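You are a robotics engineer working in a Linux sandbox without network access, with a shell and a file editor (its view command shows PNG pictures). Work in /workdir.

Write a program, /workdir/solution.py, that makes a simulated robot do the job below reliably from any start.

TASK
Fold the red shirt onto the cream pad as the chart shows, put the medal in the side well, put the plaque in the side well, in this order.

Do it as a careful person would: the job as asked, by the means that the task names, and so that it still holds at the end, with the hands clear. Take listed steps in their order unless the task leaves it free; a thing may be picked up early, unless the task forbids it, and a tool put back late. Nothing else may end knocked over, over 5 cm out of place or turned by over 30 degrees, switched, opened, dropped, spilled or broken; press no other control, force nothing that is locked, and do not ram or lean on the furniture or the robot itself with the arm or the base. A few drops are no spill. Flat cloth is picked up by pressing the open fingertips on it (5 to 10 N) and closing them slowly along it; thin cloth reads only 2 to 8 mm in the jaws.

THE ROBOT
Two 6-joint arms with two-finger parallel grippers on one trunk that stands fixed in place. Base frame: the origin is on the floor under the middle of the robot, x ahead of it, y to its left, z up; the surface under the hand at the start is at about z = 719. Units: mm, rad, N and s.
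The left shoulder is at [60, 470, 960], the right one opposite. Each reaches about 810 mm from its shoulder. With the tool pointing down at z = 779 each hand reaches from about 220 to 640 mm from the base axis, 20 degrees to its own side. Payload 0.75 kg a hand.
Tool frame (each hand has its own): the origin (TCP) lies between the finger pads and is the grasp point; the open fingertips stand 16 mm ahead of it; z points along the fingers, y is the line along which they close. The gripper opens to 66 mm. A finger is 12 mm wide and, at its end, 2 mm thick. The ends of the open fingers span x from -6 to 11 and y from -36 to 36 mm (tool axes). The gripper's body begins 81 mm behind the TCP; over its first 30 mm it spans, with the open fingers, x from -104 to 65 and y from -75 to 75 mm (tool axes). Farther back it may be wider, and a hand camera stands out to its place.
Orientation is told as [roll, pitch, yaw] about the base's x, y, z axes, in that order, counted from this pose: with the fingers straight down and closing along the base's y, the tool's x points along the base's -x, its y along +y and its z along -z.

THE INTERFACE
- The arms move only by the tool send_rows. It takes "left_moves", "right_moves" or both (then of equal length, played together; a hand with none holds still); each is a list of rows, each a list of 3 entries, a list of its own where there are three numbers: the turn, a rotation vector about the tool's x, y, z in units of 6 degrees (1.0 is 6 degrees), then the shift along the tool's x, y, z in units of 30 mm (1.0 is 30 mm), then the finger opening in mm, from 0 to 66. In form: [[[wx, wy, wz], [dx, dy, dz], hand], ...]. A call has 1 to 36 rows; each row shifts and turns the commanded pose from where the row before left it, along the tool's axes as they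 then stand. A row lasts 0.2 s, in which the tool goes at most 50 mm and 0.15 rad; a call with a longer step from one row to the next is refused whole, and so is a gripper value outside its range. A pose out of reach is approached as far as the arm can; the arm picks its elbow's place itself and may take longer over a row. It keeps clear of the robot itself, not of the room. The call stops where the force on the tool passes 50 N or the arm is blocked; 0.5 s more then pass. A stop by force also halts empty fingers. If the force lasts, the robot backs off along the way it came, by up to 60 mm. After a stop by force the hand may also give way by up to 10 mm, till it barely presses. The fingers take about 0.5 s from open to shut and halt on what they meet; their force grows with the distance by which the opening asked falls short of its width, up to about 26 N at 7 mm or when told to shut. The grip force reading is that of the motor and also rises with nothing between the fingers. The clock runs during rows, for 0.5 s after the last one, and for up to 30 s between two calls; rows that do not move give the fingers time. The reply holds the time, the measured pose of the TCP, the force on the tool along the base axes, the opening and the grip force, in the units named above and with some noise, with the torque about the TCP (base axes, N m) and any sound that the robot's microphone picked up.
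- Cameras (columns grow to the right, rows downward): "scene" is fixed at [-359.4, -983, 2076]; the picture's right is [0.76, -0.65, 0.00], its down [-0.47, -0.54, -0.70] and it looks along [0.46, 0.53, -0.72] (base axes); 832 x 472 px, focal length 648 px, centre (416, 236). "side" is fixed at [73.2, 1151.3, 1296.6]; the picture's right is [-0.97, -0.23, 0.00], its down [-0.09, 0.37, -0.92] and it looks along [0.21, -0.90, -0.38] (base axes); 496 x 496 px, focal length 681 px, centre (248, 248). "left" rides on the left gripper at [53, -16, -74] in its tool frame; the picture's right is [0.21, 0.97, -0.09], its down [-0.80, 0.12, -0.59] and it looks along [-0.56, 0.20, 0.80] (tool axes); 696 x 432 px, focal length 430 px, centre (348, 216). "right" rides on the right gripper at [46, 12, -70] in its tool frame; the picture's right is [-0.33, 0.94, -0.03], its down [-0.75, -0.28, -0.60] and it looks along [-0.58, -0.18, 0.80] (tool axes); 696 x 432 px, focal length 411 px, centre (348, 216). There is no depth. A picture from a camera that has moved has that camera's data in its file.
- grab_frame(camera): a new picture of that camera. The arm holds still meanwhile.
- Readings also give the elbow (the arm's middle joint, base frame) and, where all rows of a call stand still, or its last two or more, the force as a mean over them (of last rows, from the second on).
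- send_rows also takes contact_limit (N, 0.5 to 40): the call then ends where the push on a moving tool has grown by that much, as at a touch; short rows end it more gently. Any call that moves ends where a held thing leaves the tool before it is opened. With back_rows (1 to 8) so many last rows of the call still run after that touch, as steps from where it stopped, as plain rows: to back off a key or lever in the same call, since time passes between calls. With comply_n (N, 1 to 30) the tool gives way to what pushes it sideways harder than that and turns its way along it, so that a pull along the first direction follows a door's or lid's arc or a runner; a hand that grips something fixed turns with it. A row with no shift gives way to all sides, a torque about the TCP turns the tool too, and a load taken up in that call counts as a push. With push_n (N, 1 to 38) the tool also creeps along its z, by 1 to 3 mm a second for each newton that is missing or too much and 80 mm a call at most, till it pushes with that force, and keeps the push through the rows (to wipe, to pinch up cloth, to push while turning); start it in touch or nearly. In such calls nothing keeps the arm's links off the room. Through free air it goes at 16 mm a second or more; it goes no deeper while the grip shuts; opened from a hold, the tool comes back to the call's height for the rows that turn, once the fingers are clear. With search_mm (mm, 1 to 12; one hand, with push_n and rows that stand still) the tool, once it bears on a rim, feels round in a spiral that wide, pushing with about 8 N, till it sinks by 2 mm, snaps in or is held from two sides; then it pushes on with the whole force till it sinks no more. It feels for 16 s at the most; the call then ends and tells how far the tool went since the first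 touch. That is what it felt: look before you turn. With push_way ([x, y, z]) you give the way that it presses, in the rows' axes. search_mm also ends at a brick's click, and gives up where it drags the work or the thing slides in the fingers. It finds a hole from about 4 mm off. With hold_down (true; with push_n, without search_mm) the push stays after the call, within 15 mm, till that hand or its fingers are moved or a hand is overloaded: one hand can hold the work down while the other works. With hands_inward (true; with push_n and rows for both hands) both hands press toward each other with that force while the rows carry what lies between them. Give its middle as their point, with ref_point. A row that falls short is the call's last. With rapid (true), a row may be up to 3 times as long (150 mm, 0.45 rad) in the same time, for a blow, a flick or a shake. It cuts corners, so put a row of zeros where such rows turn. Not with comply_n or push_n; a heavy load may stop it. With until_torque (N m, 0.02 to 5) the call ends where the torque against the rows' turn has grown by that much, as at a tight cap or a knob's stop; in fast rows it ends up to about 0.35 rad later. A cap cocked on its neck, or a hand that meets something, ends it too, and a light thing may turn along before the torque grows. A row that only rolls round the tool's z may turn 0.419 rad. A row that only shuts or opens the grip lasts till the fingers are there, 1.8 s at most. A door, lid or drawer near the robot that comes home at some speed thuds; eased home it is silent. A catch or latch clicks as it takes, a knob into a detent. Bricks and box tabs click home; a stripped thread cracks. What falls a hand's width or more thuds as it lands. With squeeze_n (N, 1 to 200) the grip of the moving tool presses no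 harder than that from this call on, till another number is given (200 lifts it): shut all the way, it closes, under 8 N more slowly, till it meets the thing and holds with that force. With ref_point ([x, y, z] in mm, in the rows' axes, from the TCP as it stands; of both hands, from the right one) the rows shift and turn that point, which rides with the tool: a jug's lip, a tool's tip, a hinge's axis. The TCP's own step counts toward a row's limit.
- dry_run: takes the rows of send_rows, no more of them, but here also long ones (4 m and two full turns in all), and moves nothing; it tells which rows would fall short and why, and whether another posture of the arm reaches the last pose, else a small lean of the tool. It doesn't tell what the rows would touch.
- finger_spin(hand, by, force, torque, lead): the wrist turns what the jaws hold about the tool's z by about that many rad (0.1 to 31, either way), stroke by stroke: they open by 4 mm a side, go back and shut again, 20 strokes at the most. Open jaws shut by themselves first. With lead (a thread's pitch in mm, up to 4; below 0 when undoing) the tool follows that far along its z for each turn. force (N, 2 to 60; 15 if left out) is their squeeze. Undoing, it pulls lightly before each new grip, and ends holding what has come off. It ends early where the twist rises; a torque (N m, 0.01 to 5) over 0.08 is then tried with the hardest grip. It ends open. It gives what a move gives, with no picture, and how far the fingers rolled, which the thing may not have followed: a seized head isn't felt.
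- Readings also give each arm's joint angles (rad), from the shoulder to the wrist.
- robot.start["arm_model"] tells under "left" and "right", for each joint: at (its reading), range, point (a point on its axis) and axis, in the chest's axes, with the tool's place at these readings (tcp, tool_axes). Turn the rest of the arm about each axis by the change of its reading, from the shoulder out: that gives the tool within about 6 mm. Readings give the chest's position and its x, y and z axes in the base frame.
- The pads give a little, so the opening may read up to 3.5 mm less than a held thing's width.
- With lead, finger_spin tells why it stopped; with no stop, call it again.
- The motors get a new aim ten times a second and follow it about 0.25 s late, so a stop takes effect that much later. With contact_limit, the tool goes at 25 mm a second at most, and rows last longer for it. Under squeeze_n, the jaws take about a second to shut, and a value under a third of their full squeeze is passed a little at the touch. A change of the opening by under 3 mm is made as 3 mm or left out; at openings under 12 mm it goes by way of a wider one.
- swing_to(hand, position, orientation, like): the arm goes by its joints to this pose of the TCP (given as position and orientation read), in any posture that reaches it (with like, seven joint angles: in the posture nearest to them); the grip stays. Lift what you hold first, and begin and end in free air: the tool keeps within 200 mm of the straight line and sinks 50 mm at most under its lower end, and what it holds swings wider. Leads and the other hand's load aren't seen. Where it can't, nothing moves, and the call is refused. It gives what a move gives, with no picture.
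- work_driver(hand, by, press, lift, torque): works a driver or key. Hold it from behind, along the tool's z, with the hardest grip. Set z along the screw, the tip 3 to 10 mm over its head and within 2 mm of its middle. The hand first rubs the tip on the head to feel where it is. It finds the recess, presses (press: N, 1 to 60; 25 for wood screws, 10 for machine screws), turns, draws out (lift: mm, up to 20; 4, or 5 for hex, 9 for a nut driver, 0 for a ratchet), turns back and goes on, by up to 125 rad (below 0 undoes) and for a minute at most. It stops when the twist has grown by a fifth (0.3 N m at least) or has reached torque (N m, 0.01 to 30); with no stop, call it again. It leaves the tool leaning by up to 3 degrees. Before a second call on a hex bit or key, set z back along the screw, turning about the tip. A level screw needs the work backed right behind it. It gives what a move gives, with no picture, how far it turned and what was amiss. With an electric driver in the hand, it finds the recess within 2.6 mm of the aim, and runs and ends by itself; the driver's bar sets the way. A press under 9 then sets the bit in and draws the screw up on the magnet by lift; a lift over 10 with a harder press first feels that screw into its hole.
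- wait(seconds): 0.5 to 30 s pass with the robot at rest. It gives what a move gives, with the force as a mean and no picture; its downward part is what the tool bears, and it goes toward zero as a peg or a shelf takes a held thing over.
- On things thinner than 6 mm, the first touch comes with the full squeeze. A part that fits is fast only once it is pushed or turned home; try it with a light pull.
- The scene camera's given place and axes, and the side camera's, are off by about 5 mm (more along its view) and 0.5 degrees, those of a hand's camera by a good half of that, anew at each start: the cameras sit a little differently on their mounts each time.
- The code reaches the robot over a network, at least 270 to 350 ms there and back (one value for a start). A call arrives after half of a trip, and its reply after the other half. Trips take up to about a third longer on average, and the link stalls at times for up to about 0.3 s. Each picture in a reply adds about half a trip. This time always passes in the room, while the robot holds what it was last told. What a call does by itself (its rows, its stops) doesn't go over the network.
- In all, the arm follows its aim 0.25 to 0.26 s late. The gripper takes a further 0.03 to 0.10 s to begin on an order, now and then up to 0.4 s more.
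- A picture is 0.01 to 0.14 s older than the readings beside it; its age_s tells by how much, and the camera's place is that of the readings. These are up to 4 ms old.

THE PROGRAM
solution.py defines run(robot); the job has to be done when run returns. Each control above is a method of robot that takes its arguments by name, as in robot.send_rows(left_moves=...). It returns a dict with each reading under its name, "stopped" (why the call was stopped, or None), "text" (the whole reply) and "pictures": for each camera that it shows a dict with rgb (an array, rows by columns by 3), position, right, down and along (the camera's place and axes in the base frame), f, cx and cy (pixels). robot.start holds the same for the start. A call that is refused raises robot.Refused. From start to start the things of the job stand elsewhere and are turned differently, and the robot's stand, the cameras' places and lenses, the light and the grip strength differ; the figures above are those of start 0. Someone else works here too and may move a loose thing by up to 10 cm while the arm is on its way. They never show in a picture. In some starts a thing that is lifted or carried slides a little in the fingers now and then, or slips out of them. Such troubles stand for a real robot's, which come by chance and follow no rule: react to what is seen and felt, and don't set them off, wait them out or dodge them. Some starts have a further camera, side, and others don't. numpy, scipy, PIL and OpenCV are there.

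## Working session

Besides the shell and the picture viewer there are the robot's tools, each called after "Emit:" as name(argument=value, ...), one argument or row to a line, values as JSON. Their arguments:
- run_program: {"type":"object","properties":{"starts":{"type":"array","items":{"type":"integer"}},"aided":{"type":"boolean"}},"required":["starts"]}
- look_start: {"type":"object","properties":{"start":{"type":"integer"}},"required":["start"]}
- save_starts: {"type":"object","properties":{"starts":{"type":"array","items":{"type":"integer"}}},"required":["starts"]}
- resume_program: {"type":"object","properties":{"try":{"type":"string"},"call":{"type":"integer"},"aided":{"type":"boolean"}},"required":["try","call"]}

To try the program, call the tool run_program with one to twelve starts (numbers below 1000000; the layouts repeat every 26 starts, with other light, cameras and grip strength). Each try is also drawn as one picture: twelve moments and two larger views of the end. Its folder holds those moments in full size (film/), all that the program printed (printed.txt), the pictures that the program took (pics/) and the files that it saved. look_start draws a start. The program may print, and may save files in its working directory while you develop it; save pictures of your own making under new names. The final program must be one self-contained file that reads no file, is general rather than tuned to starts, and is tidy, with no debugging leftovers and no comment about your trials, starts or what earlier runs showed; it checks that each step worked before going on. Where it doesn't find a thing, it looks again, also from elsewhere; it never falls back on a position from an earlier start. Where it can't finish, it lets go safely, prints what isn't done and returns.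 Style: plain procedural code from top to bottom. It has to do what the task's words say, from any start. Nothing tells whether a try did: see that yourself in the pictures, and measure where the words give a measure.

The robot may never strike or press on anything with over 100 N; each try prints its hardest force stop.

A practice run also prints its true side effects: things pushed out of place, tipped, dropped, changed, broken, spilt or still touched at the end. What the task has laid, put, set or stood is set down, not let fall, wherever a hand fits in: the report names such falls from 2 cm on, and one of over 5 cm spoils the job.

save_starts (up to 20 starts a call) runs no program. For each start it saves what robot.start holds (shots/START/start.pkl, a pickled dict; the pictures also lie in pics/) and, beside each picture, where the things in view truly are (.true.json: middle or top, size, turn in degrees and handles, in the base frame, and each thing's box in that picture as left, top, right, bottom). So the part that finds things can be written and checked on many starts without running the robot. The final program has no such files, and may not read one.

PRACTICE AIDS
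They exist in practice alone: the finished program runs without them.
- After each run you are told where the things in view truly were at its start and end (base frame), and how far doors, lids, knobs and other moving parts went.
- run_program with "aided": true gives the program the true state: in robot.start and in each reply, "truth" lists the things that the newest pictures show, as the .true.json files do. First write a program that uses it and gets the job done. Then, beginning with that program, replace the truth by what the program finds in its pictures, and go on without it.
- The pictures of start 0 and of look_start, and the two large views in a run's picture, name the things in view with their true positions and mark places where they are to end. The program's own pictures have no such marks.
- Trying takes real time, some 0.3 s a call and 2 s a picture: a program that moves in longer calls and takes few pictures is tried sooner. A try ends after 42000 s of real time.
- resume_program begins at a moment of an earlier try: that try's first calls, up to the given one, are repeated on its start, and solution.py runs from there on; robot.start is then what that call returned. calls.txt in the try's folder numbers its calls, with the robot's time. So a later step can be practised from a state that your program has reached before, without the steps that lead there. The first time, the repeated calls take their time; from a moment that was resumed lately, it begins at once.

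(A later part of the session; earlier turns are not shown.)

```bash
cd /workdir && cat src/c_cal.py src/d_see.py
```

```text
def camera_of(shot, error=None):
    """Place and axes of the camera that took a shot, corrected by the calibration."""
    hand = shot['hand']
    error = ARM[hand]['error'] if error is None else error
    point, R = pose_at(hand, shot['q'] + error[:6])
    offset, axes = ARM[hand]['mount']
    return point + R @ (offset + error[9:]), R @ rot(error[6:9]) @ axes


def to_pixels(shot, points, camera=None):
    place, axes = camera or camera_of(shot)
    seen = (points - place) @ axes
    return seen[..., :2] / np.maximum(seen[..., 2:], 1e-3) * shot['f'] + [shot['cx'] - 0.5, shot['cy'] - 0.5]


def to_plane(shot, pixels, z, camera=None):
    place, axes = camera or camera_of(shot)
    rays = np.c_[(pixels - [shot['cx'] - 0.5, shot['cy'] - 0.5]) / shot['f'], np.ones(len(pixels))] @ axes.T
    return place[:2] + rays[:, :2] * (z - place[2]) / np.minimum(rays[:, 2:], -1e-3)


def grid(low, high, step=1.0):
    return np.stack(np.meshgrid(np.arange(low[0], high[0], step), np.arange(low[1], high[1], step), indexing='ij'), -1)


def from_above(shot, image, places, height=0.0):
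    """An image of a shot, laid out over a grid of places at a height over the table."""
    points = np.concatenate([places, np.full(places.shape[:-1] + (1,), WORLD['z'] + height)], -1)
    return cv2.remap(image, np.clip(to_pixels(shot, points), -9, 9999).astype(np.float32), None, cv2.INTER_LINEAR)


def colours(shot):
    """Redness, blueness and brightness of every pixel."""
    balanced = (shot['rgb'] / ARM[shot['hand']]['cast']).astype(np.float32)
    red, green, blue = cv2.split(cv2.GaussianBlur(balanced, (0, 0), 0.9) + 4)
    return np.log(red / green), np.log(blue / green), np.maximum(np.maximum(red, green), blue)


def is_cloth(shot):
    redness, blueness, brightness = colours(shot)
    return (redness > 0.42) & (redness + 0.4 * blueness > 0.36) & (brightness > 16)


def is_wood(shot):
    redness, blueness, brightness = colours(shot)
    return (redness + 0.4 * blueness < 0.3) & (redness - blueness > 0.17) & (brightness > 30)


def is_pale(shot):
    redness, blueness, brightness = colours(shot)
    return (abs(redness - blueness - 0.03) < 0.15) & (redness < 0.2) & (brightness > 62)


def is_black(shot):
    return ~(is_pale(shot) | is_wood(shot) | is_cloth(shot))


def disc(size):
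    return cv2.getStructuringElement(cv2.MORPH_ELLIPSE, (size, size))


def opened(mask, size):
    return cv2.morphologyEx(mask.astype(np.uint8), cv2.MORPH_OPEN, disc(size)) > 0


def grown(mask, size):
    return cv2.dilate(mask.astype(np.uint8), disc(size)) > 0


def blobs(mask, least=1):
    """The connected parts of a mask, the largest first."""
    _, labels, stats, _ = cv2.connectedComponentsWithStats(mask.astype(np.uint8))
    return [labels == k for k in np.argsort(-stats[:, 4]) if k and stats[k, 4] >= least]


# ---------------------------------------------------------------- calibration

FINGER_CORNERS = np.array([[6.0, -33.5, 0.0], [6.0, 33.5, 0.0]])   # of the open fingers, from the fingertip point
ERROR_SIZES = np.r_[np.radians([0.8, 0.8, 0.8, 3, 3, 3, 0.3, 0.3, 0.3]), 3, 3, 3]   # joints, camera turn, camera place
PATCH = 12   # half the side of a patch of wood grain, in grid cells


def study_fingers(hand, shots):
    """Note what the open fingers hide and the colour cast on their grey; return their corners in the picture."""
    pictures = [cv2.GaussianBlur(shot['rgb'], (0, 0), 0.9) for shot in shots]
    brightest = np.max(pictures, axis=(0, 3))
    fingers = opened(brightest < 0.5 * (np.percentile(brightest, 12) + np.percentile(brightest, 50)), 3)
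    grey = np.mean(pictures, axis=0)[~grown(~fingers, 11)].mean(axis=0)
    ARM[hand].update(cast=grey / grey[1], clear=~grown(fingers, 7))
    pixels = np.argwhere(fingers)[:, ::-1]
    expected = to_pixels(shots[0], FINGER_CORNERS, ARM[hand]['mount'])
    corners = []
    for corner, opposite in (expected, expected[::-1]):
        near = pixels[np.linalg.norm(pixels - corner, axis=1) < 60]
        if not len(near):
            raise Trouble(f'the {hand} fingers are not seen')
        corners.append(near[np.argmax(near @ ([0, -1] + 0.5 * unit(opposite - corner)))])
    return np.array(corners, float)


def wood_grain(shot, places):
    """The grain of the table in a shot, seen from above, and where a whole patch of it is in view."""
    step = places[1, 0, 0] - places[0, 0, 0]
    blur = 0.6 * step * shot['f'] / (shot['position'][2] - WORLD['z'])
    grey = cv2.GaussianBlur(cv2.cvtColor(shot['rgb'], cv2.COLOR_RGB2GRAY).astype(np.float32), (0, 0), blur)
    wood = ~grown(opened(~is_wood(shot), 5), 9) & ARM[shot['hand']]['clear']
    beside_box = abs(into(WORLD['pad'], places)[..., 1]) > 225
    wood = ((from_above(shot, wood.astype(np.float32), places) > 0.99) & beside_box).astype(np.float32)
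    grain = np.log(from_above(shot, grey, places) + 8)
    grain -= cv2.GaussianBlur(grain * wood, (0, 0), 3.5) / (cv2.GaussianBlur(wood, (0, 0), 3.5) + 1e-6)
    return np.clip(grain * wood, -0.06, 0.06), cv2.blur(wood, (2 * PATCH, 2 * PATCH)) > 0.93


def match_grain(first, second, search):
    """Grid cells that show the same patches of wood in two shots."""
    (a, whole_a), (b, whole_b) = first, second
    margin = PATCH + search
    a, b = np.pad(a, margin), np.pad(b, margin)
    cells = cv2.goodFeaturesToTrack(a, 60, 1e-4, PATCH, mask=np.pad(whole_a & whole_b, margin).astype(np.uint8), blockSize=15)
    pairs = []
    for column, row in [] if cells is None else cells[:, 0].astype(int):
        likeness = cv2.matchTemplate(b[row - margin:row + margin + 1, column - margin:column + margin + 1],
                                     a[row - PATCH:row + PATCH + 1, column - PATCH:column + PATCH + 1], cv2.TM_CCOEFF_NORMED)
        i, j = np.unravel_index(likeness.argmax(), likeness.shape)
        if likeness[i, j] > 0.45 and min(i, j) > 0 and max(i, j) < 2 * search:
            before, peak, after = np.array([likeness[i - 1:i + 2, j], likeness[i, j - 1:j + 2]]).T
            shift = np.array([i, j]) - search + (after - before) / (4 * peak - 2 * before - 2 * after + 1e-6)
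            pairs.append(np.array([[0, 0], shift]) + [row - margin, column - margin])
    if len(pairs) < 6:
        return None
    pairs = np.array(pairs)
    agree = cv2.estimateAffine2D(pairs[:, 0].copy(), pairs[:, 1].copy(), ransacReprojThreshold=1.5)[1].ravel() > 0
    return pairs[agree] if agree.sum() >= max(6, 0.4 * len(pairs)) else None


def calibrate(shots, corners, step, search):
    """Fit joint offsets, camera mounts and table height so that all shots agree on the grain of the table."""
    places = grid((120, -680), (880, 900), step)
    grains, matches = [wood_grain(shot, places) for shot in shots], {}
    for pair in itertools.combinations(range(len(shots)), 2):
        cells = match_grain(grains[pair[0]], grains[pair[1]], int(search / step))
        if cells is not None:
            matches[pair] = [to_pixels(shots[k], np.c_[spots, np.full(len(spots), WORLD['z'])])
                             for k, spots in zip(pair, cells.swapaxes(0, 1) * step + places[0, 0])]
    if len(matches) < 8:
        raise Trouble('too little grain was found on the table')

    def errors(values):
        return dict(zip(HANDS, values[:24].reshape(2, 12) * ERROR_SIZES))

    def misfit(values, softness):
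        error, z = errors(values), TABLE_Z + 8 * values[24]
        cameras = [camera_of(shot, error[shot['hand']]) for shot in shots]
        gaps = np.concatenate([to_plane(shots[i], a, z, cameras[i]) - to_plane(shots[j], b, z, cameras[j])
                               for (i, j), (a, b) in matches.items()]).ravel()
        parts = [0.7 * gaps / (1 + (gaps / softness) ** 2) ** 0.35, values]
        for hand, shot in zip(HANDS, shots):
            offset, axes = ARM[hand]['mount']
            mount = offset + error[hand][9:], rot(error[hand][6:9]) @ axes
            parts.append((to_pixels(shot, FINGER_CORNERS, mount) - corners[hand]).ravel() / 1.5)
        return np.concatenate(parts)

    values = np.r_[ARM['left']['error'] / ERROR_SIZES, ARM['right']['error'] / ERROR_SIZES, (WORLD['z'] - TABLE_Z) / 8]
    for softness in (search / 8, 1.0):
        values = least_squares(misfit, values, args=(softness,), max_nfev=25, xtol=1e-4).x
    for hand, error in errors(values).items():
        read = inverse(hand, aim(hand)) - ARM[hand]['error'][:6]
        ARM[hand].update(error=error, aim=(*pose_at(hand, read + error[:6]), aim(hand)[2]))
    WORLD['z'] = TABLE_Z + 8 * values[24]


# ---------------------------------------------------------------- finding things

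def rectangle(x0, x1, y0, y1):
    return np.array([[x0, y0], [x1, y0], [x1, y1], [x0, y1]], float)


PAD = rectangle(-119.5, 119.5, -106, 106)   # the box, in the frame of its pad
BOX = rectangle(-130, 130, -202, 117)
WELL = rectangle(-130, 130, -202, -106)
WELL_Y, WELL_FLOOR, PAD_TOP, RIM = -153.0, 6.0, 18.0, 32.0
FACES = {'medal': (52, 52), 'plaque': (46, 63)}   # the medal's blue case and the plaque's gold plate
TOP = grid((120, -680), (920, 900), 2)             # the places of a cloth map


def votes(shots, test, places, height=0.0):
    """For each place, how many shots show it passing the test and how many show it failing."""
    yes, no = np.zeros((2,) + places.shape[:2], np.float32)
    for shot in shots:
        passed, clear = test(shot), ARM[shot['hand']]['clear']
        yes += from_above(shot, (passed & clear).astype(np.float32), places, height)
        no += from_above(shot, (~passed & clear).astype(np.float32), places, height)
    return yes, no


def evidence(shots, test, places, height=0.0):
    yes, no = votes(shots, test, places, height)
    return (yes - no) / np.maximum(yes + no, 1)


def best_frame(places, parts, angles):
    """The frame in which polygons cover the most of their maps, and the area covered; parts are (map, polygon)."""
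    step = places[1, 0, 0] - places[0, 0, 0]
    half = int(max(np.linalg.norm(polygon, axis=1).max() for _, polygon in parts) / step) + 2
    around = grid((-half, -half), (half + 1, half + 1)) * step
    best = None, -np.inf
    for angle in angles:
        score = sum(cv2.filter2D(image.astype(np.float32), -1, np.clip(depth(turned(polygon, angle), around) / step + 0.5, 0, 1),
                                 borderType=cv2.BORDER_CONSTANT) for image, polygon in parts) * step ** 2
        if score.max() > best[1]:
            best = np.r_[places.reshape(-1, 2)[score.argmax()], angle], score.max()
    return best


def depth(polygon, points):
    """How far points lie inside a convex polygon whose corners run anticlockwise."""
    sides = np.roll(polygon, -1, axis=0) - polygon
    inward = turned(sides, QUARTER) / np.linalg.norm(sides, axis=1)[:, None]
    return (np.asarray(points)[..., :2] @ inward.T - (polygon * inward).sum(1)).min(-1)


def find_pad(shots):
    """The frame of the cream pad in its black box."""
    places, angles = grid((150, 0), (850, 900), 5), np.arange(-0.7, 0.7, 0.04)
    for _ in range(2):
        pale = evidence(shots, is_pale, places, PAD_TOP)
        black = evidence(shots, is_black, places, PAD_TOP)
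        weight = 1.0 if len(angles) > 20 else 0.0
        frame, area = best_frame(places, [(pale - weight * black, PAD), (weight * black, BOX)], angles)
        places, angles = grid(frame[:2] - 190, frame[:2] + 190), frame[2] + np.arange(-0.04, 0.041, 0.008)
    if area < 0.6 * cv2.contourArea(PAD.astype(np.float32)):
        raise Trouble('the pad is not seen')
    return frame


def find_table(shots):
    """The frame of the table's near right corner."""
    places = grid((0, -850), (900, 900), 3)
    yes, no = votes(shots, lambda shot: is_wood(shot) | is_cloth(shot), places)
    top = np.where(depth(BOX, into(WORLD['pad'], places)) > -12, 0, np.clip(yes - 1.5 * no, -1, 1))

    def edge(along, weights):
        order = np.argsort(-along)
        gain = np.cumsum(weights[order])
        return gain.max(), along[order][gain.argmax()]

    front = (top != 0) & (abs(into(WORLD['pad'], places) - [-150, -280]) < [250, 560]).all(-1)
    _, near, angle = max((*edge(turned(places[front], -angle)[:, 0], top[front]), angle) for angle in np.arange(-0.5, 0.5, 0.005))
    along = turned(places, -angle)
    band = abs(along[..., 0] - near - 200) < 170
    return np.r_[turned([near, edge(along[band][:, 1], top[band])[1]], angle), angle]


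def look(hand, xy, distance, wide=None):
    """A picture of a place, with the other hand out of the way."""
    goals = {hand: viewpoint(hand, xy, distance, wide)}
    if np.linalg.norm(aim(other(hand))[0] - rest(other(hand))[0]) > 30:
        goals[other(hand)] = rest(other(hand))
    swing(goals)
    return photograph(hand)


def fit_box(shots, frame):
    """The pad's frame, refined by the outline of the box against the wood."""
    outline = []
    for shot in shots:
        wood = opened(is_wood(shot), 5)
        black = opened(~(wood | is_pale(shot) | is_cloth(shot)) & ARM[shot['hand']]['clear'], 3)
        pixels = np.argwhere(grown(wood, 3) & grown(black, 3))[:, ::-1]
        outline.append([to_plane(shot, pixels, WORLD['z'] + height) for height in (0, RIM)])
    outline = np.concatenate(outline, axis=1)

    def misfit(guess):
        return depth(BOX, into(guess, outline)).max(0)

    for softness in (8.0, 1.5):
        frame = least_squares(misfit, frame, loss='arctan', f_scale=softness, x_scale=[1, 1, 0.005]).x
    if (abs(misfit(frame)) < 3).sum() < 400:
        raise Trouble('the outline of the box is not seen')
    return frame


def find_block(shot, name, near, radius):
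    """Frame of the medal or the plaque, its x along the longer side, or None if it is not near this place."""
    redness, blueness, brightness = colours(shot)
    feature = np.clip(blueness - redness, -0.5, 0.4) if name == 'medal' else np.log(brightness) - redness - blueness / 2
    feature[~ARM[shot['hand']]['clear'] | grown(is_cloth(shot) & (brightness > 70), 3)] = np.nan
    around = grid((-radius - 45, -radius - 45), (radius + 45, radius + 45))
    best = 0.13, None
    for angle in np.arange(0, QUARTER if name == 'medal' else np.pi, 0.035):
        places = out_of(np.r_[near[:2], angle], around)
        image = from_above(shot, feature, places, 11 if name == 'medal' else 17)
        slopes = [np.nan_to_num(np.clip(np.roll(image, -2, k) - np.roll(image, 2, k), -0.5, 0.5)) for k in (0, 1)]
        free = depth(rectangle(15, 480, 15, 1100), into(WORLD['table'], places)) > 0
        for scale in np.arange(0.9, 1.13, 0.04):
            short, long = np.round(np.array(FACES[name]) * scale / 2).astype(int)
            ends, sides = cv2.blur(slopes[0], (2 * short - 3, 1)), cv2.blur(slopes[1], (1, 2 * long - 3))
            edges = np.array([np.roll(ends, long, 0), -np.roll(ends, -long, 0),
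                              np.roll(sides, short, 1), -np.roll(sides, -short, 1)])
            score = (0.8 * edges.min(0) + 0.2 * edges.mean(0)) * free
            if score.max() > best[0]:
                best = score.max(), np.r_[places.reshape(-1, 2)[score.argmax()], angle]
    STATE['score'] = best[0]  #DEV
    return best[1]


def cloth_map(shots, height):
    """The places of TOP that the shirt covers, and those along its outline that no shot shows."""
    yes, no = votes(shots, is_cloth, TOP, height)
    parts = blobs(opened((yes > 0.8 * no + 0.1) & (into(WORLD['table'], TOP)[..., 0] < 560), 3), 300)
    cloth = ndimage.binary_fill_holes(parts[0]) if parts else np.zeros(yes.shape, bool)
    return cloth, grown(cloth, 5) & ~cloth & (yes + no < 0.5)


def shoot_cloth(xy, wide, height, distance):
    """As many pictures as it takes to see all of the shirt's outline."""
    shots, elsewhere = [], [out_of(WORLD['table'], [200, y]) for y in (250, 900, 520)]
    for _ in range(6):
        shots.append(look('left' if xy[1] > 0 else 'right', xy, distance, wide))
        cloth, hidden = cloth_map(shots, height)
        if not cloth.any():
            if not elsewhere:
                raise Trouble('the shirt is not seen')
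            xy = elsewhere.pop()
        elif blobs(hidden, 25):
            gap = TOP[blobs(hidden)[0]]
            xy, wide = gap[np.linalg.norm(gap - TOP[cloth].mean(0), axis=1).argsort()[len(gap) * 3 // 4]], None
        else:
            break
    return shots


def see_cloth(xy, wide=None, height=6.0, distance=450):
    return cloth_map(shoot_cloth(xy, wide, height, distance), height)[0]


def covered(cloth, points):
    cells = np.round((np.asarray(points) - TOP[0, 0]) / 2).astype(int)
    return cloth[tuple(np.moveaxis(np.clip(cells, 0, np.array(cloth.shape) - 1), -1, 0))]


def outmost(points, direction):
    """The middle of the points that lie farthest in a direction."""
    along = turned(points, -direction)[:, 0]
    return points[along > along.max() - 3].mean(0)


def fit_rectangle(cloth, angle):
    """Frame and size of the folded shirt, its x being the axis nearest to the angle."""
    points = TOP[cloth]

    def sides(turn):
        local, found = turned(points, -turn), []
        for along, across in (local.T, local.T[::-1]):
            lanes = np.round((across - across.min()) / 6).astype(int)
            used = np.unique(lanes)
            found += [ndimage.minimum(along, lanes, used), ndimage.maximum(along, lanes, used)]
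        return [np.median(side) for side in found], sum(np.minimum(abs(side - np.median(side)), 15).sum() for side in found)

    angle = min(angle + np.arange(-0.78, 0.78, 0.01), key=lambda turn: sides(turn)[1])
    x0, x1, y0, y1 = sides(angle)[0]
    return np.r_[turned([(x0 + x1) / 2, (y0 + y1) / 2], angle), angle], np.array([x1 - x0, y1 - y0])


def survey():
    """Photograph the table from both hands, high and low and at many turns of the wrists, and measure it."""
    shots = []
    for left, right, wide in (((430, 430), (380, -430), QUARTER), ((430, 280), (400, -80), QUARTER),
                              ((420, 60), (420, -280), 0)):
        swing({'left': viewpoint('left', left, 520, wide), 'right': viewpoint('right', right, 520, wide)})
        shots += [photograph(hand) for hand in HANDS]
    high = list(shots)
    for left, right in (((400, 60, 150, -1.9), (560, -280, 130, 1.9)), ((600, 120, 130, -1.2), (380, -200, 150, 0.9)),
                        ((540, 40, 130, -0.3), (500, -330, 110, -0.4)), ((440, 170, 150, 1.0), (520, -90, 150, -1.4))):
        swing({hand: at(hand, place[:2], *place[2:], 66.0) for hand, place in zip(HANDS, (left, right))})
        shots += [photograph(hand) for hand in HANDS]
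    corners = {hand: study_fingers(hand, shots[k::2]) for k, hand in enumerate(HANDS)}
    for step, search in ((2, 90), (1.5, 15)):
        WORLD['pad'] = find_pad(high[::2])
        calibrate(shots, corners, step, search)
    WORLD['pad'] = fit_box(high[::2], WORLD['pad'])
    WORLD['table'] = find_table(high)
```

```bash
cd /workdir && cat src/e_blocks.py src/g_pack.py src/z_run.py
```

```text
# ---------------------------------------------------------------- the medal and the plaque

GRIP_HEIGHT = 6.0   # of the fingertips over a block's underside


def table_edge(y):
    """The x of the table's near edge."""
    table = WORLD['table']
    return table[0] - (y - table[1]) * np.tan(table[2])


def box_edge(x):
    """The y of the box's right side."""
    corner = out_of(WORLD['pad'], BOX[0])
    return corner[1] + (x - corner[0]) * np.tan(WORLD['pad'][2])


def seek_block(name):
    """Look for a block where it was last, and then all over the table."""
    places = [WORLD[name][:2]] if name in WORLD else []
    places += list(out_of(WORLD['table'], [[140, 210], [260, 210], [100, 100], [300, 90], [120, 380], [300, 400], [150, 600]]))
    for xy in places:
        frame = find_block(look('left' if xy[1] > -60 else 'right', xy, 430), name, xy, 150)
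        if frame is not None:
            WORLD[name] = frame
            return frame
    raise Trouble(f'the {name} is not seen')


def block_poses(hand, name, frame, goal):
    """Poses to take a block and to set it down level at the goal frame, as upright as both places allow, or None."""
    turns = np.arange(0, 6, QUARTER if name == 'medal' else np.pi)
    for tilt in sorted(np.arange(-0.8, 0.81, 0.05), key=abs):
        options = []
        for turn, end_turn in itertools.product(turns, (QUARTER, -QUARTER) if name == 'medal' else turns):
            poses = [(over(place, GRIP_HEIGHT), tool_axes(place[2] + more, tilt, place[2] + more), 66.0)
                     for place, more in ((frame, turn), (goal, end_turn))]
            if all(feasible(hand, pose) for pose in poses):
                options.append((sum(inverse(hand, pose)[5] ** 2 for pose in poses), poses))
        if options:
            return min(options, key=lambda option: option[0])[1]
    return None


def draw_near(hand, name):
    """Slide a block that no level grip reaches to where the arm works best."""
    xy = WORLD[name][:2]
    places = out_of(WORLD['table'], grid((70, 70), (400, 700), 10)).reshape(-1, 2)
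    places = places[(places[:, 0] > 290) & (reach(hand, places) < 570) & (places[:, 1] < box_edge(places[:, 0]) - 90)]
    goal = places[np.linalg.norm(places - xy, axis=1).argmin()]
    shove(hand, xy, goal, bearing(hand, xy), 0.0, 17.0, 24.0)
    WORLD[name] = np.r_[goal, WORLD[name][2]]


def carry_block(hand, name, goal):
    """Try once to take a block and set it down at the goal frame. It is carried low, so that it cannot fall far."""
    poses = block_poses(hand, name, WORLD[name], goal)
    if poses is None:
        return draw_near(hand, name)
    grip = poses[0]
    swing({hand: hover(hand, grip, 110), other(hand): rest(other(hand))})
    frame = find_block(photograph(hand), name, WORLD[name], 25)
    if frame is None or abs(wrap(frame[2] - WORLD[name][2], QUARTER)) > 0.3:
        return
    WORLD[name], poses = frame, block_poses(hand, name, frame, goal)
    if poses is None:
        return draw_near(hand, name)
    take, put = poses
    take, put = raised(take, WELL_FLOOR * in_well(frame)), raised(put, WELL_FLOOR * in_well(goal), 0.0)
    if np.linalg.norm(rotvec(take[1].T @ grip[1])) > 0.5:
        swing({hand: raised(take, 95)})
    move({hand: raised(take, 55)}, {hand: raised(take, 35)})
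    trim([hand])
    held = 66.0
    try:
        move({hand: take}, step=20)
        move({hand: raised(take, 0, 0.0)}, squeeze_n=20)
        held = width(hand)
        if held > 40:
            ends = [inverse(hand, pose) for pose in (take, put)]
            shares = np.linspace(0, 1, 4 + int(max(np.linalg.norm(put[0] - take[0]) / 25, abs(ends[1] - ends[0]).max() / 0.2)))
            points = [take[0] + (put[0] - take[0]) * share for share in shares]
            lifts = np.interp(depth(BOX, into(WORLD['pad'], points)), [-125, -75], [14, RIM + 10])
            move(*[{hand: (over(point, GRIP_HEIGHT + lift), pose_at(hand, ends[0] + (ends[1] - ends[0]) * share)[1], 0.0)}
                   for point, lift, share in zip(points, lifts, shares)])
            trim([hand])
            move({hand: raised(put, -3)}, step=12)
    except Trouble as trouble:
        print(f'Carrying the {name}: {trouble}')
    WORLD[name] = np.r_[true_pose(hand)[0][:2], goal[2]]
    move({hand: raised(aim(hand), 0, min(held + 8, 66.0) if in_well(WORLD[name]) else 66.0)}, squeeze_n=200)
    move({hand: raised(aim(hand), 100)})


def park_blocks():
    """Set the medal and the plaque at the end of the table, to make room for the shirt."""
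    table = WORLD['table']
    first = max(55, (270 - out_of(table, [0, 52])[0]) / np.cos(table[2]))
    for k, name in enumerate(FACES):
        goal = np.r_[out_of(table, [first + 105 * k, 52]), table[2] + QUARTER * (name == 'medal')]
        for _ in range(6):
            if into(table, seek_block(name))[1] < 85:
                break
            carry_block('right', name, goal)


def in_well(xy):
    return bool(np.all(abs(into(WORLD['pad'], xy) - [0, WELL_Y]) < [100, 20]))


def see_box():
    """Measure anew where the box stands."""
    shots = []
    for _ in range(2):
        pad = WORLD['pad']
        shots += [look('left', out_of(pad, [0, y]), 480, pad[2]) for y in (-130, 30)]
        places = grid(pad[:2] - 380, pad[:2] + 380, 5)
        wood, black = (evidence(shots, test, places, PAD_TOP) for test in (is_wood, is_black))
        on_table = into(WORLD['table'], places)[..., 0] > 0
        parts = [(np.where(on_table, -wood, -1), BOX), (np.where(on_table, black, -1), WELL)]
        WORLD['pad'] = best_frame(places, parts, pad[2] + np.arange(-0.6, 0.61, 0.04))[0]
        if np.linalg.norm(WORLD['pad'][:2] - pad[:2]) < 40:
            break
    WORLD['pad'] = fit_box(shots, WORLD['pad'])


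def put_in_well(name, along):
    """Bring a block into the left hand's reach, and then into the well."""
    for _ in range(8):
        frame = seek_block(name)
        if in_well(frame):
            return
        if reach('left', frame) > 650:
            goal = np.array([max(table_edge(0) + 65, 300), 0, 0])
            carry_block('right', name, goal)
        else:
            see_box()
            carry_block('left', name, np.r_[out_of(WORLD['pad'], [along, WELL_Y]), WORLD['pad'][2]])
    raise Trouble(f'the {name} could not be put in the well')


# ---------------------------------------------------------------- folding in half and laying on the pad

TOW_SHEAR = 14.0   # towing drags the lower half this far to the right, so the collar is laid there beforehand


def see_strip(frame):
    """Map, frame and size of the shirt with both sides folded in."""
    cloth = see_cloth(frame[:2], frame[2], 10.0)
    strip, size = fit_rectangle(cloth, frame[2])
    if size[0] < 330 or not 125 < size[1] < 215:
        raise Trouble('the sides are not folded in')
    return cloth, strip, size


def see_packet(frame, height=16.0):
    """Map, frame and size of the folded shirt. The number on its chest tells its length from its width."""
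    shots = shoot_cloth(frame[:2], frame[2], height, 450)
    cloth = cloth_map(shots, height)[0]
    number = blobs(~grown(~cloth, 15) & (evidence(shots, is_cloth, TOP, height + 10) < 0), 80)
    if not number:
        raise Trouble('the chest is not on top')
    upright = heading(np.linalg.eigh(np.cov(TOP[number[0]].T))[1][:, 1])
    return cloth, *fit_rectangle(cloth, frame[2] + wrap(upright - frame[2], np.pi))


def fold_range(strip):
    """From where to where along the strip the two hands can carry its shoulders."""
    along = np.arange(-450, 250, 5.0)
    left, right = (out_of(strip, np.c_[along, np.full_like(along, 78 * SIDE[hand])]) for hand in HANDS)
    stretch = np.maximum(reach('left', left), reach('right', right))
    back = along[(stretch < 700) & (left[:, 0] > 228) & (into(WORLD['table'], left)[:, 0] > -130)]
    return back.min(initial=0), along[stretch < 678].max(initial=-200)


def plan_half_fold(strip, size):
    """The nearest frame for the strip that is on the table, clear of the box, and in both hands' reach."""
    options, half = [], size[0] / 2
    ends = np.array([[half - 50, 0], [50 - half, 0]])
    for frame in itertools.product(np.arange(420, 620, 10), np.arange(-140, 60, 10), np.arange(0.5, 1.2, 0.05)):
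        frame = np.array(frame)
        corners = out_of(frame, rectangle(-1, 1, -1, 1) * size / 2)
        press, left = out_of(frame, [ends[0], [25 - half, 78]])
        faults = [*(-5 - into(WORLD['table'], corners)[:, 0]), *(corners[:, 1] + 15 - box_edge(corners[:, 0])), 300 - left[0],
                  (reach('left', press) - 675) / 2, reach('left', left) - 635, (358 - np.ptp(fold_range(frame))) / 3]
        sliding = np.sum((into(frame, out_of(strip, ends)) - ends) ** 2)
        options.append((np.sum(np.maximum(faults, 0) ** 2) + sliding / 1500, frame))
    return min(options, key=lambda option: option[0])[1]


def turn_strip(strip):
    """Press two fingertips on the strip and slide it round till its collar is near the robot."""
    cloth, strip, size = see_strip(strip)
    goal = plan_half_fold(strip, size)
    say('turn', strip, size, goal, into(strip, truth_corners()).round().tolist())  #DEV

    def both(share, heights):
        frame = strip + (goal - strip) * share
        out = size[0] / 2 - 55 + 9 * share ** 0.4
        return {hand: at(hand, out_of(frame, [out * SIDE[hand], 0]), heights[hand], frame[2] - QUARTER) for hand in HANDS}

    swing(both(0, dict.fromkeys(HANDS, 100)))
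    pressed = touch_down(both(0, dict.fromkeys(HANDS, 2)), 3.0)
    move(*[both(share, {hand: pressed[hand][0][2] - WORLD['z'] for hand in HANDS}) for share in np.linspace(0, 1, 10) ** 1.3])
    move({hand: raised(aim(hand), 90) for hand in HANDS})
    return goal


def collar_offset(local):
    """How far the middle between the collar's two tips lies to the left in the strip."""
    hull = cv2.convexHull(local.astype(np.float32))[:, 0]
    middles, spans = (hull + np.roll(hull, 1, 0)) / 2, abs(hull - np.roll(hull, 1, 0))[:, 1]
    return np.clip(middles[np.argmax(spans * (middles[:, 0] < hull[:, 0].min() + 30)), 1], -20, 20)


def fold_in_half(strip):
    """Take the strip by its shoulders, draw it near, and roll the collar over to the hem, which brings the chest on top."""
    cloth, strip, size = see_strip(strip)
    say('half', strip, size, into(strip, truth_corners()).round().tolist())  #DEV
    local = into(strip, TOP[cloth])
    across = local[abs(local[:, 0] + size[0] / 2 - 40) < 10, 1]
    sides, leans = {'left': across.max() - 7, 'right': across.min() + 11}, {'left': 0.35, 'right': 0.0}
    pinch({hand: edge_grip(hand, cloth, out_of(strip, [45 - size[0] / 2, sides[hand]]), strip[2] - QUARTER, 36.0, 12.0, 0.3, leans[hand])
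           for hand in HANDS}, cloth)
    held = into(strip, [aim(hand)[0] for hand in HANDS])
    start, aside = held[:, 0].mean(), -TOW_SHEAR - 0.6 * collar_offset(local)

    def both(x, height, turn, opening=0.0):
        poses = {}
        for hand, (along, y) in zip(HANDS, held):
            place = np.array([x + (along - start) * np.cos(turn), y + 4 * SIDE[hand]])
            place += np.array([5 * SIDE[hand], aside]) * max(turn - 1, 0) / (np.pi - 1)
            poses[hand] = at(hand, out_of(strip, place), height - (along - start) * np.sin(turn), strip[2] - QUARTER, opening,
                             0.15 + leans[hand])
        return poses

    back, end = fold_range(strip)
    stroke = -2 * start
    height = np.interp(stroke - (end - back), [20, 50, 76, 104], [85, 120, 150, 185])   # lifting draws the strip in as well
    back = end - stroke + np.interp(height, [85, 120, 150, 185], [20, 50, 76, 104])
    move(both(start, 45, 0.7), both(back, height, 1.0), both(back + 100, height, 1.7))
    check_hold(HANDS)
    say('hem', end, 'back', back, 'height', height, 'held', held.round().tolist(), into(strip, truth_corners()).round().tolist())  #DEV
    move(both(end - 150, 90, 2.2), both(end - 50, 70, 2.6), both(end - 14, 42, 2.9), both(end, 22, np.pi))
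    check_hold(HANDS)
    move(*[both(end + x, height, np.pi, 22.0) for x, height in ((0, 22), (10, 22), (35, 24), (35, 100))])
    return np.r_[out_of(strip, [end - 85, 0]), strip[2]]


def bring_to_box(packet):
    """Slide the folded shirt to the side of the box, with the left end of its fold leading."""
    pad = WORLD['pad']
    for _ in range(3):
        cloth, packet, size = see_packet(packet)
        say('square', packet, size, into(packet, truth_corners()).round().tolist())  #DEV
        if packet[2] < pad[2] + 0.15:
            break
        x, y = into(pad, packet)
        goal = out_of(pad, [np.clip(x, min(0, (y + 355) * 0.7), 70), min(y, -355)])
        turn = max(pad[2] - 0.3 - packet[2], -1.5)
        shove('right', packet[:2], goal, -turn / 2, turn, 8.0)
        packet = np.r_[goal, packet[2] + 0.7 * turn]
    return packet


def tow_onto_pad(packet):
    """Take the folded shirt by the left end of its fold and draw it over the well, in a curve that leaves it square."""
    see_box()
    pad = WORLD['pad']
    cloth, packet, size = see_packet(packet)
    say('packet', packet, size, into(packet, truth_corners()).round().tolist())  #DEV
    swing({'right': rest('right')})
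    inside = outmost(TOP[cloth], packet[2] + 2.36) + turned([20, -20], packet[2])
    pinch({'left': edge_grip('left', cloth, inside, packet[2] + QUARTER, 46.0, 10.0, 0.4, 0.0)}, cloth, 5.0)
    held, yaw = into(packet, aim('left')[0]) + [-3, 6], wrap(yaw_of(aim('left')) - packet[2])
    way = [(into(pad, aim('left')[0]), 55, packet[2] - pad[2]), ((75, -150), 60, -0.6), ((75, 10), 60, -0.8),
           (held + [125, -7], 60, -0.65), (held + [25, 0], 50, -0.1), (held, PAD_TOP + 12, 0.0)]
    say('held', held, 'start', way[0][0])  #DEV
    move(*[{'left': at('left', out_of(pad, xy), height, yaw + pad[2] + turn, 0.0, 0.0)} for xy, height, turn in way], step=20)
    check_hold(['left'])
    let_go(['left'])


def centre_on_pad():
    pad = WORLD['pad']
    cloth, packet, size = see_packet(pad, PAD_TOP + 14)
    say('onpad', into(pad, packet), np.degrees(packet[2] - pad[2]), size, into(pad, truth_corners()).round().tolist())  #DEV


# ---------------------------------------------------------------- the job

def attempt(step, *arguments):
    """Do a step, and look anew if the shirt is moved while the hands are on their way."""
    for _ in range(3):
        try:
            return step(*arguments)
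        except Moved:
            print('The shirt has moved: looking again.')
    return step(*arguments)


def fold_shirt():
    park_blocks()
    attempt(take_sleeves)
    frame = lay_by_sleeves()
    for step in (open_collar, fold_near_side, lay_across, fold_far_side, turn_strip, fold_in_half, bring_to_box):
        frame = attempt(step, frame)
    attempt(tow_onto_pad, frame)
    centre_on_pad()


def withdraw():
    """Lower and let go of whatever is held, and take the hands clear."""
    holding = [hand for hand in HANDS if aim(hand)[2] == 0 and width(hand) > 0.4]
    if holding:
        move({hand: raised(aim(hand), min(WORLD['z'] + RIM + 10 - aim(hand)[0][2], 0)) for hand in holding})
        let_go(holding, 66.0)
    move({hand: raised(aim(hand), max(WORLD['z'] + 110 - aim(hand)[0][2], 0), 66.0) for hand in HANDS})
    swing({hand: rest(hand) for hand in HANDS})


def run(robot):
    to_do = ['folding the shirt onto the pad', 'putting the medal in the well', 'putting the plaque in the well']
    begin(robot)
    try:
        survey()
        fold_shirt()
        to_do.pop(0)
        put_in_well('medal', 50)
        to_do.pop(0)
        put_in_well('plaque', -45)
    except Trouble as trouble:
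        print(f'Stopped because {trouble}. Not done: {", ".join(to_do)}.')
        say(traceback.format_exc())  #DEV
    try:
        withdraw()
    except Trouble as trouble:
        print(f'The hands may not be clear: {trouble}.')
```

```bash
cd /workdir && cat src/f_cloth.py; cat tmp/variants.py
```

```text
# ---------------------------------------------------------------- handling cloth

def edge_grip(hand, cloth, inside, yaw, bite=26.0, clearance=12.0, slack=0.8, lean=0.15):
    """Open grip through a place on the cloth, with one finger on it and the other beyond the nearer edge."""
    yaw = yaw_of(level(hand, inside, yaw, 0, slack, lean))
    steps = np.arange(50)
    distance, outward = min((np.argmin(covered(cloth, inside + turned(np.c_[steps, 0 * steps], way)) & (steps < 49)), way)
                            for way in (yaw - QUARTER, yaw + QUARTER))
    return level(hand, inside + turned([distance + (clearance - bite) / 2, 0], outward), yaw, bite + clearance, 0.2, lean)


def cloth_shift(hand, cloth, xy):
    """How far the cloth round a place lies off its map, as seen from close by; None if it looks different."""
    around = grid(xy - 70, xy + 71, 2)
    seen = evidence([photograph(hand)], is_cloth, around, 5.0)
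    expected = 2 * covered(cloth, grid(xy - 100, xy + 101, 2)).astype(np.float32) - 1
    shifts = grid((-30, -30), (31, 31), 2)
    likeness = cv2.matchTemplate(expected, seen, cv2.TM_CCORR) / max(abs(seen).sum(), 1)
    likeness -= 0.002 * np.linalg.norm(shifts, axis=-1)
    say('shift', hand, -shifts.reshape(-1, 2)[likeness.argmax()], 'likeness %.2f seen %.2f' % (likeness.max(), abs(seen).mean()))  #DEV
    return -shifts.reshape(-1, 2)[likeness.argmax()] if likeness.max() > 0.55 else None


def pinch(grips, cloth, thickness=0.6, confirm=True):
    """Pinch the cloth with these hands; anew, farther in, where a hand holds less than the thickness of all the layers."""
    hands, middle = list(grips), TOP[cloth].mean(0)
    swing({hand: hover(hand, grip, 115) for hand, grip in grips.items()})
    for hand, (point, R, opening) in grips.items():
        shift = cloth_shift(hand, cloth, point[:2]) if confirm else (0, 0)
        if shift is None:
            raise Moved('the shirt has moved')
        grips[hand] = point + [*shift, 0], R, opening
    presses = (6.5, 8.0, 8.5, 9.0)
    for press in presses:
        pressed = touch_down(grips, press)
        follow({hand: [pose, pose, raised(pose, 0, 0.0)] for hand, pose in pressed.items()})
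        grips = {hand: raised(grip, 0, min(grip[2] + 12, 66.0)) for hand, grip in grips.items() if width(hand) < thickness}
        if not grips or press == presses[-1]:
            break
        move(*[{hand: raised(grip, height) for hand, grip in grips.items()} for height in (6, 6, 10, 45)])
        grips = {hand: (point + [*7 * unit(middle - point[:2]), 0], R, opening) for hand, (point, R, opening) in grips.items()}
    if min(width(hand) for hand in hands) < 0.6:
        raise Trouble('the shirt could not be pinched')


def check_hold(hands):
    if min(width(hand) for hand in hands) < 0.4:
        raise Trouble('the shirt slipped out of the fingers')


def let_go(hands, opening=34.0):
    move(*[{hand: raised(aim(hand), height, opening) for hand in hands} for height in (0, 0, 12, 90)])


# ---------------------------------------------------------------- spreading and folding

SPAN = 445.0        # between the grips on the two sleeve tips
STRIP_WIDTH = 163.0   # the soft folds spread to the chart's width as the shirt is handled
OTHER_SLEEVE = (60, -155)   # roughly where the second sleeve comes to lie, from where the first one was taken


def sleeve_of_heap(cloth):
    """Frame at the tip of the sleeve that sticks out of the heap to the left, its y pointing away from the heap."""
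    points = TOP[cloth]
    middle = points.mean(0)
    leftward = points[abs(wrap(heading((points - middle).T) - 1.92)) < 1.05]
    tip = outmost(points, heading(leftward[np.linalg.norm(leftward - middle, axis=1).argmax()] - middle))
    return np.r_[tip, heading(tip - middle) - QUARTER], middle


def take_sleeves():
    """Draw the heap out by the sleeve that sticks out to the left, and take the other sleeve."""
    cloth = see_cloth(out_of(WORLD['table'], [170, 470]))
    heap, middle = sleeve_of_heap(cloth)
    say('heap', middle, heap * [1, 1, 57.3], into(heap, truth_corners()).round().tolist())  #DEV

    def stretch(shift):
        return max(reach('left', heap[:2] + shift), reach('right', out_of(heap, [65, -10]) + shift))

    shift = min(turned([[0, y] for y in range(-300, 301, 10)], WORLD['table'][2]), key=stretch)
    if stretch(0) > max(610, stretch(shift) + 25):
        shove('left' if middle[1] + shift[1] / 2 > -20 else 'right', middle, middle + shift, heap[2], 0.2 - heap[2], 14.0)
        cloth = see_cloth(middle + shift)
        heap, middle = sleeve_of_heap(cloth)
        say('heap', middle, heap * [1, 1, 57.3], into(heap, truth_corners()).round().tolist())  #DEV
    cuff = np.r_[heap[:2], heap[2] + 0.53]
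    near = into(cuff, TOP[cloth])
    inside = out_of(cuff, [-14, near[np.linalg.norm(near, axis=1) < 35, 1].max() - 8])
    swing({'right': rest('right')})
    pinch({'left': edge_grip('left', cloth, inside, cuff[2] - QUARTER, 22.0, 10.0, 0.2, 0.0)}, cloth)
    yaw = yaw_of(aim('left'))
    move(*[{'left': at('left', out_of(heap, [0, y]), height, yaw, 0.0, 0.15)} for y, height in ((25, 170), (95, 260), (135, 290))])
    check_hold(['left'])
    tip = out_of(heap, OTHER_SLEEVE)
    for distance in (330, 240):
        swing({'right': viewpoint('right', tip, distance)})
        cloth = cloth_map([photograph('right')], 4.0)[0]
        points = TOP[cloth & (np.linalg.norm(TOP - tip, axis=-1) < 80)]
        if len(points) < 100:
            raise Trouble('the second sleeve is not seen')
        tip = outmost(points, heap[2] - 0.7)
        say('B', into(heap, tip), into(heap, truth_corners()).round().tolist())  #DEV
    pinch({'right': edge_grip('right', cloth, tip + turned([-16, 16], heap[2]), heap[2] + QUARTER)}, cloth, confirm=False)


def lay_by_sleeves():
    """Shake the shirt out and lay it down, hem first, with its left side in reach of both hands."""
    hem_y = min(190, box_edge(600) - 50)
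    hem = np.array([60 + np.sqrt(650 ** 2 - (470 - hem_y) ** 2), hem_y])
    end = np.array([max(278, table_edge(100) + 30), min(hem_y - 58, 110)])
    end[1] = min(end[1], np.sqrt(635 ** 2 - (end[0] - 60) ** 2) - 470)
    while np.linalg.norm(hem - end) < 325 and heading(hem - end) < 0.45:
        end[1] -= 5
    frame = np.r_[end, max(heading(hem - end) + 0.25, 0.45)]
    short = max(0, 329 - np.linalg.norm(hem - end))
    say('lay1', hem, frame, short)  #DEV

    def both(x, height):
        return {hand: at(hand, out_of(frame, [x, y]), height, frame[2] - SIDE[hand] * QUARTER, 0.0, 0.3)
                for hand, y in zip(HANDS, (0, -SPAN))}

    move({'left': at('left', out_of(frame, [150, 50]), 330, frame[2] / 2 - QUARTER, 0.0, 0.3),
          'right': at('right', out_of(frame, [50, -270]), 280, frame[2] / 2 + QUARTER, 0.0, 0.3)}, both(150, 400))
    check_hold(HANDS)
    move(both(300 - short, 370), both(270 - short, 290), both(50 - short / 4, 40), both(0, 15))
    check_hold(HANDS)
    let_go(HANDS)
    return frame


def see_spread(laid):
    cloth = see_cloth(out_of(laid, [120, -200]), laid[2] + QUARTER, distance=520)
    along = into(laid, TOP[cloth])[:, 0]
    if (along < 70).sum() < 100 or (along > 150).sum() < 2000:
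        raise Trouble('the shirt does not lie spread')
    return cloth


def left_side(cloth, laid):
    """The spread shirt's left sleeve tip, the place beside its collar where the fold begins, and its left hem corner."""
    points = TOP[cloth]
    sleeve = outmost(points, laid[2] + 1.8)
    pivot = outmost(points[abs(np.linalg.norm(points - sleeve, axis=1) - 188) < 3], laid[2] + np.pi)
    return sleeve, pivot, outmost(points, laid[2] + 0.8)


def wipe_collar(cloth, laid):
    """Hold the back down and wipe the collar off it. Returns the frame of the left sleeve's tip."""
    points = TOP[cloth]
    left, right = (outmost(points, laid[2] + turn) for turn in (2.0, -2.0))
    angle = heading(left - right) - QUARTER
    laid = np.r_[(left + right) / 2 + turned([0, 227], angle), angle]
    say('spread', laid, np.linalg.norm(left - right), into(laid, truth_corners()).round().tolist())  #DEV
    local = into(laid, points)
    hold = at('left', out_of(laid, [local[abs(local[:, 1] + 135) < 10, 0].max() - 25, -135]), 0, 0.6, 0.0, 0.52)
    behind = next(x for x in range(135, -200, -3) if reach('right', out_of(laid, [x, -145])) < 697)
    strokes = [[level('right', out_of(laid, [x, y]), angle + 0.37, 66.0, 0.4, 0.45) for x in np.linspace(start, -125, 5)]
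               for start, y in ((behind, -145), (70, -190))]
    swing({'left': raised(hold, 100), 'right': raised(strokes[0][0], 100)})
    move(touch_down({'left': hold}, 14.0))
    for stroke in strokes:
        height = touch_down({'right': stroke[0]}, 4.0)['right'][0][2] - WORLD['z']
        move(*[{'right': raised(pose, height)} for pose in stroke], {'right': raised(stroke[-1], 60)}, step=22)
    move({hand: raised(aim(hand), 90) for hand in HANDS})
    return laid


def open_collar(laid):
    """The collar comes down flapped over the back: wipe till it lies open."""
    cloth = see_spread(laid)
    for _ in range(3):
        laid = wipe_collar(cloth, laid)
        cloth = see_spread(laid)
        if into(laid, left_side(cloth, laid)[1])[0] < -30:
            return laid
    raise Trouble('the collar does not lie open')


def fold_over(line, flaps):
    """Lay the held hem corner and sleeve tip in over a fold line, whose frame has its x pointing out of the shirt."""
    starts = {hand: (into(line, aim(hand)[0])[1], yaw_of(aim(hand))) for hand in HANDS}

    def side(left, right, opening=0.0):
        return {hand: at(hand, out_of(line, [-share * flap, starts[hand][0]]), height, starts[hand][1], opening, 0.3)
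                for hand, flap, (share, height) in zip(HANDS, flaps, (left, right))}

    move(side((-0.5, 35), (-0.65, 55)), side((-0.2, 38), (-0.26, 72)))
    check_hold(HANDS)
    move(side((0.15, 34), (0.13, 68)), side((0.45, 26), (0.48, 55)), side((0.64, 16), (0.74, 30)), side((0.67, 11), (0.79, 18)),
         side((0.67, 11), (0.79, 18), 20.0), side((0.7, 18), (0.87, 18), 20.0), side((0.75, 35), (1.03, 21), 20.0),
         side((0.75, 90), (1.03, 90), 20.0))


def fold_near_side(laid):
    """Draw the shirt a little to the left by its left hem corner and sleeve, and fold that side in."""
    cloth = see_spread(laid)
    sleeve, pivot, corner = left_side(cloth, laid)
    say('sleeve', into(laid, [sleeve, pivot, corner]).round().tolist(), into(laid, truth_corners()).round().tolist())  #DEV
    line = np.r_[pivot, heading(corner + turned([0, -82], laid[2]) - pivot) + QUARTER]
    flaps = into(line, [corner, sleeve])[:, 0]
    pinch({'left': edge_grip('left', cloth, corner + turned([-18, -14], laid[2]), laid[2]),
           'right': edge_grip('right', cloth, sleeve + turned([6, -18], laid[2]), laid[2] - 0.3)}, cloth)
    pull = np.clip(reach('left', corner) - 565, 25, 90)
    say('pull', pull, flaps)  #DEV
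    move({hand: at(hand, aim(hand)[0][:2] + turned([pull - 15, 0], line[2]), 50, yaw_of(aim(hand)), 0.0, 0.3) for hand in HANDS},
         step=20)
    fold_over(np.r_[out_of(line, [pull, 0]), line[2]], flaps)
    return np.r_[out_of(line, [pull, 0]), line[2] - QUARTER]


def plan_strip():
    """Frame for the near fold, at its hem end: on the table, clear of the other things, and in reach."""
    table, options = WORLD['table'], []
    for x, y, turn in itertools.product(np.arange(0, 150, 8), np.arange(450, 760, 12), np.arange(-0.4, 0.31, 0.05)):
        frame = np.r_[out_of(table, [x, y]), table[2] + turn]
        hem, shoulder_fold, far_hem, far_sleeve, collar = out_of(frame, [[0, 0], [0, -400], [220, 0], [320, -325], [90, -425]])
        faults = [20 - into(table, hem)[0], 15 - into(table, shoulder_fold)[0], 270 - hem[0], 290 - shoulder_fold[0],
                  hem[1] + 55 - box_edge(hem[0]), far_hem[1] + 55 - box_edge(far_hem[0]), 135 - into(table, collar)[1],
                  (reach('left', far_hem) - 610) / 2, (reach('right', far_sleeve) - 610) / 2]
        options.append((np.sum(np.maximum(faults, 0) ** 2) + (30 * frame[2]) ** 2 + ((hem[1] - 130) / 20) ** 2, frame))
    return min(options, key=lambda option: option[0])[1]


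def lay_across(fold):
    """Lift the shirt by both ends of its fold and lay it down across the table, so that its other side comes in reach."""
    cloth = see_cloth(out_of(fold, [200, -100]), fold[2], distance=520)
    points = TOP[cloth]
    top, corner = outmost(points, fold[2] + 2.22), outmost(points, fold[2] + 0.8)
    say('P,C', into(fold, [top, corner]).round().tolist(), into(fold, truth_corners()).round().tolist())  #DEV
    if (into(fold, points)[:, 1] > 50).sum() > 150:
        raise Trouble('the first side is not folded in')
    top = top + turned([np.clip(-into(WORLD['table'], top)[0] / np.cos(fold[2] - WORLD['table'][2]), 0, 45), 0], fold[2])
    pinch({'left': edge_grip('left', cloth, corner + turned([-29, -14], fold[2]), fold[2], 40.0, 8.0),
           'right': edge_grip('right', cloth, top + turned([14, -14], fold[2]), fold[2])}, cloth, 2.8)
    frame = plan_strip()
    say('strip', frame, into(WORLD['table'], frame))  #DEV
    turn = frame[2] + QUARTER - fold[2]
    yaws = {hand: fold[2] + wrap(yaw_of(aim(hand)) - fold[2]) for hand in HANDS}
    span = min(np.linalg.norm(aim('left')[0] - aim('right')[0]), 369)
    say('span', np.linalg.norm(aim('left')[0] - aim('right')[0]))  #DEV

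    def side(x, height):
        return {hand: at(hand, out_of(frame, [x, y]), height, yaws[hand] + turn, 0.0, 0.3) for hand, y in zip(HANDS, (-27, -27 - span))}

    move({hand: at(hand, aim(hand)[0][:2] + turned([0, -50], fold[2]), 120, yaws[hand], 0.0, 0.3) for hand in HANDS}, side(220, 345))
    check_hold(HANDS)
    move(side(360, 340), side(320, 300), side(65, 55), side(16, 14))
    check_hold(HANDS)
    let_go(HANDS, 30.0)
    return frame


def straight_side(points, angle):
    """Direction of the straight side that faces against the angle."""
    def roughness(turn):
        local = turned(points, -turn)
        lanes = np.round((local[:, 1] - local[:, 1].min()) / 6).astype(int)
        side = ndimage.minimum(local[:, 0], lanes, np.unique(lanes))
        return np.minimum(abs(side - np.median(side)), 15).sum(), np.median(side), turn

    return min(roughness(turn) for turn in angle + np.arange(-0.5, 0.5, 0.01))[1:]


def fold_far_side(frame):
    """Fold the far side in by its hem corner and its sleeve, which leaves a strip."""
    cloth = see_cloth(out_of(frame, [150, -220]), frame[2] + QUARTER, distance=500)
    points = TOP[cloth]
    near, angle = straight_side(points, frame[2])
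    corner = outmost(points[into(frame, points)[:, 1] > -150], angle + 0.8)
    frame = np.r_[turned([near, turned(corner, -angle)[1]], angle), angle]
    sleeve = outmost(points[into(frame, points)[:, 1] < -200], angle - 0.15)
    say('far', frame, 'D,B', into(frame, [corner, sleeve]).round().tolist(), into(frame, truth_corners()).round().tolist())  #DEV
    flaps = into(frame, [corner, sleeve])[:, 0] - STRIP_WIDTH - [0, 15]
    if flaps[0] < 10 or flaps[1] < 70:
        raise Trouble('the second side does not lie spread')
    pinch({'left': edge_grip('left', cloth, corner + turned([-14, -18], angle), angle - QUARTER),
           'right': edge_grip('right', cloth, sleeve + turned([-20, 5], angle), angle + 0.9)}, cloth)
    fold_over(np.r_[out_of(frame, [STRIP_WIDTH, 0]), angle], flaps)
    return np.r_[out_of(frame, [STRIP_WIDTH / 2, -210]), angle + QUARTER]


def centre_on_pad():
    def measure(tag):
        see_box(); pad = WORLD['pad']
        cloth, packet, size = see_packet(pad, PAD_TOP + 14)
        t = DEV['truth'].get('red shirt')
        say('onpad', tag, pad, into(pad, packet), np.degrees(packet[2] - pad[2]).round(1), size, t and (int(t['top_z'] - WORLD['z'] - 18), int(t['centre'][2] - WORLD['z'] - 18)))
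        return pad, packet
    pad, packet = measure('tow')
    way = pad[:2] - packet[:2]
    shove('left', packet[:2], pad[:2] + 4 * unit(way), pad[2], 1.2 * (pad[2] - packet[2]), PAD_TOP + 8)
    pad, packet = measure('shove')
    poses = [at('left', out_of(packet, xy), PAD_TOP + 7, packet[2], 50.0, 0.0) for xy in itertools.product((20, -15, -45, -70), (-42, 42))]
    swing({'left': raised(poses[0], 80)})
    move(*[{'left': raised(pose, height)} for pose in poses for height in (50, 50, 0, 0, 50)])
    pad, packet = measure('pat')
```

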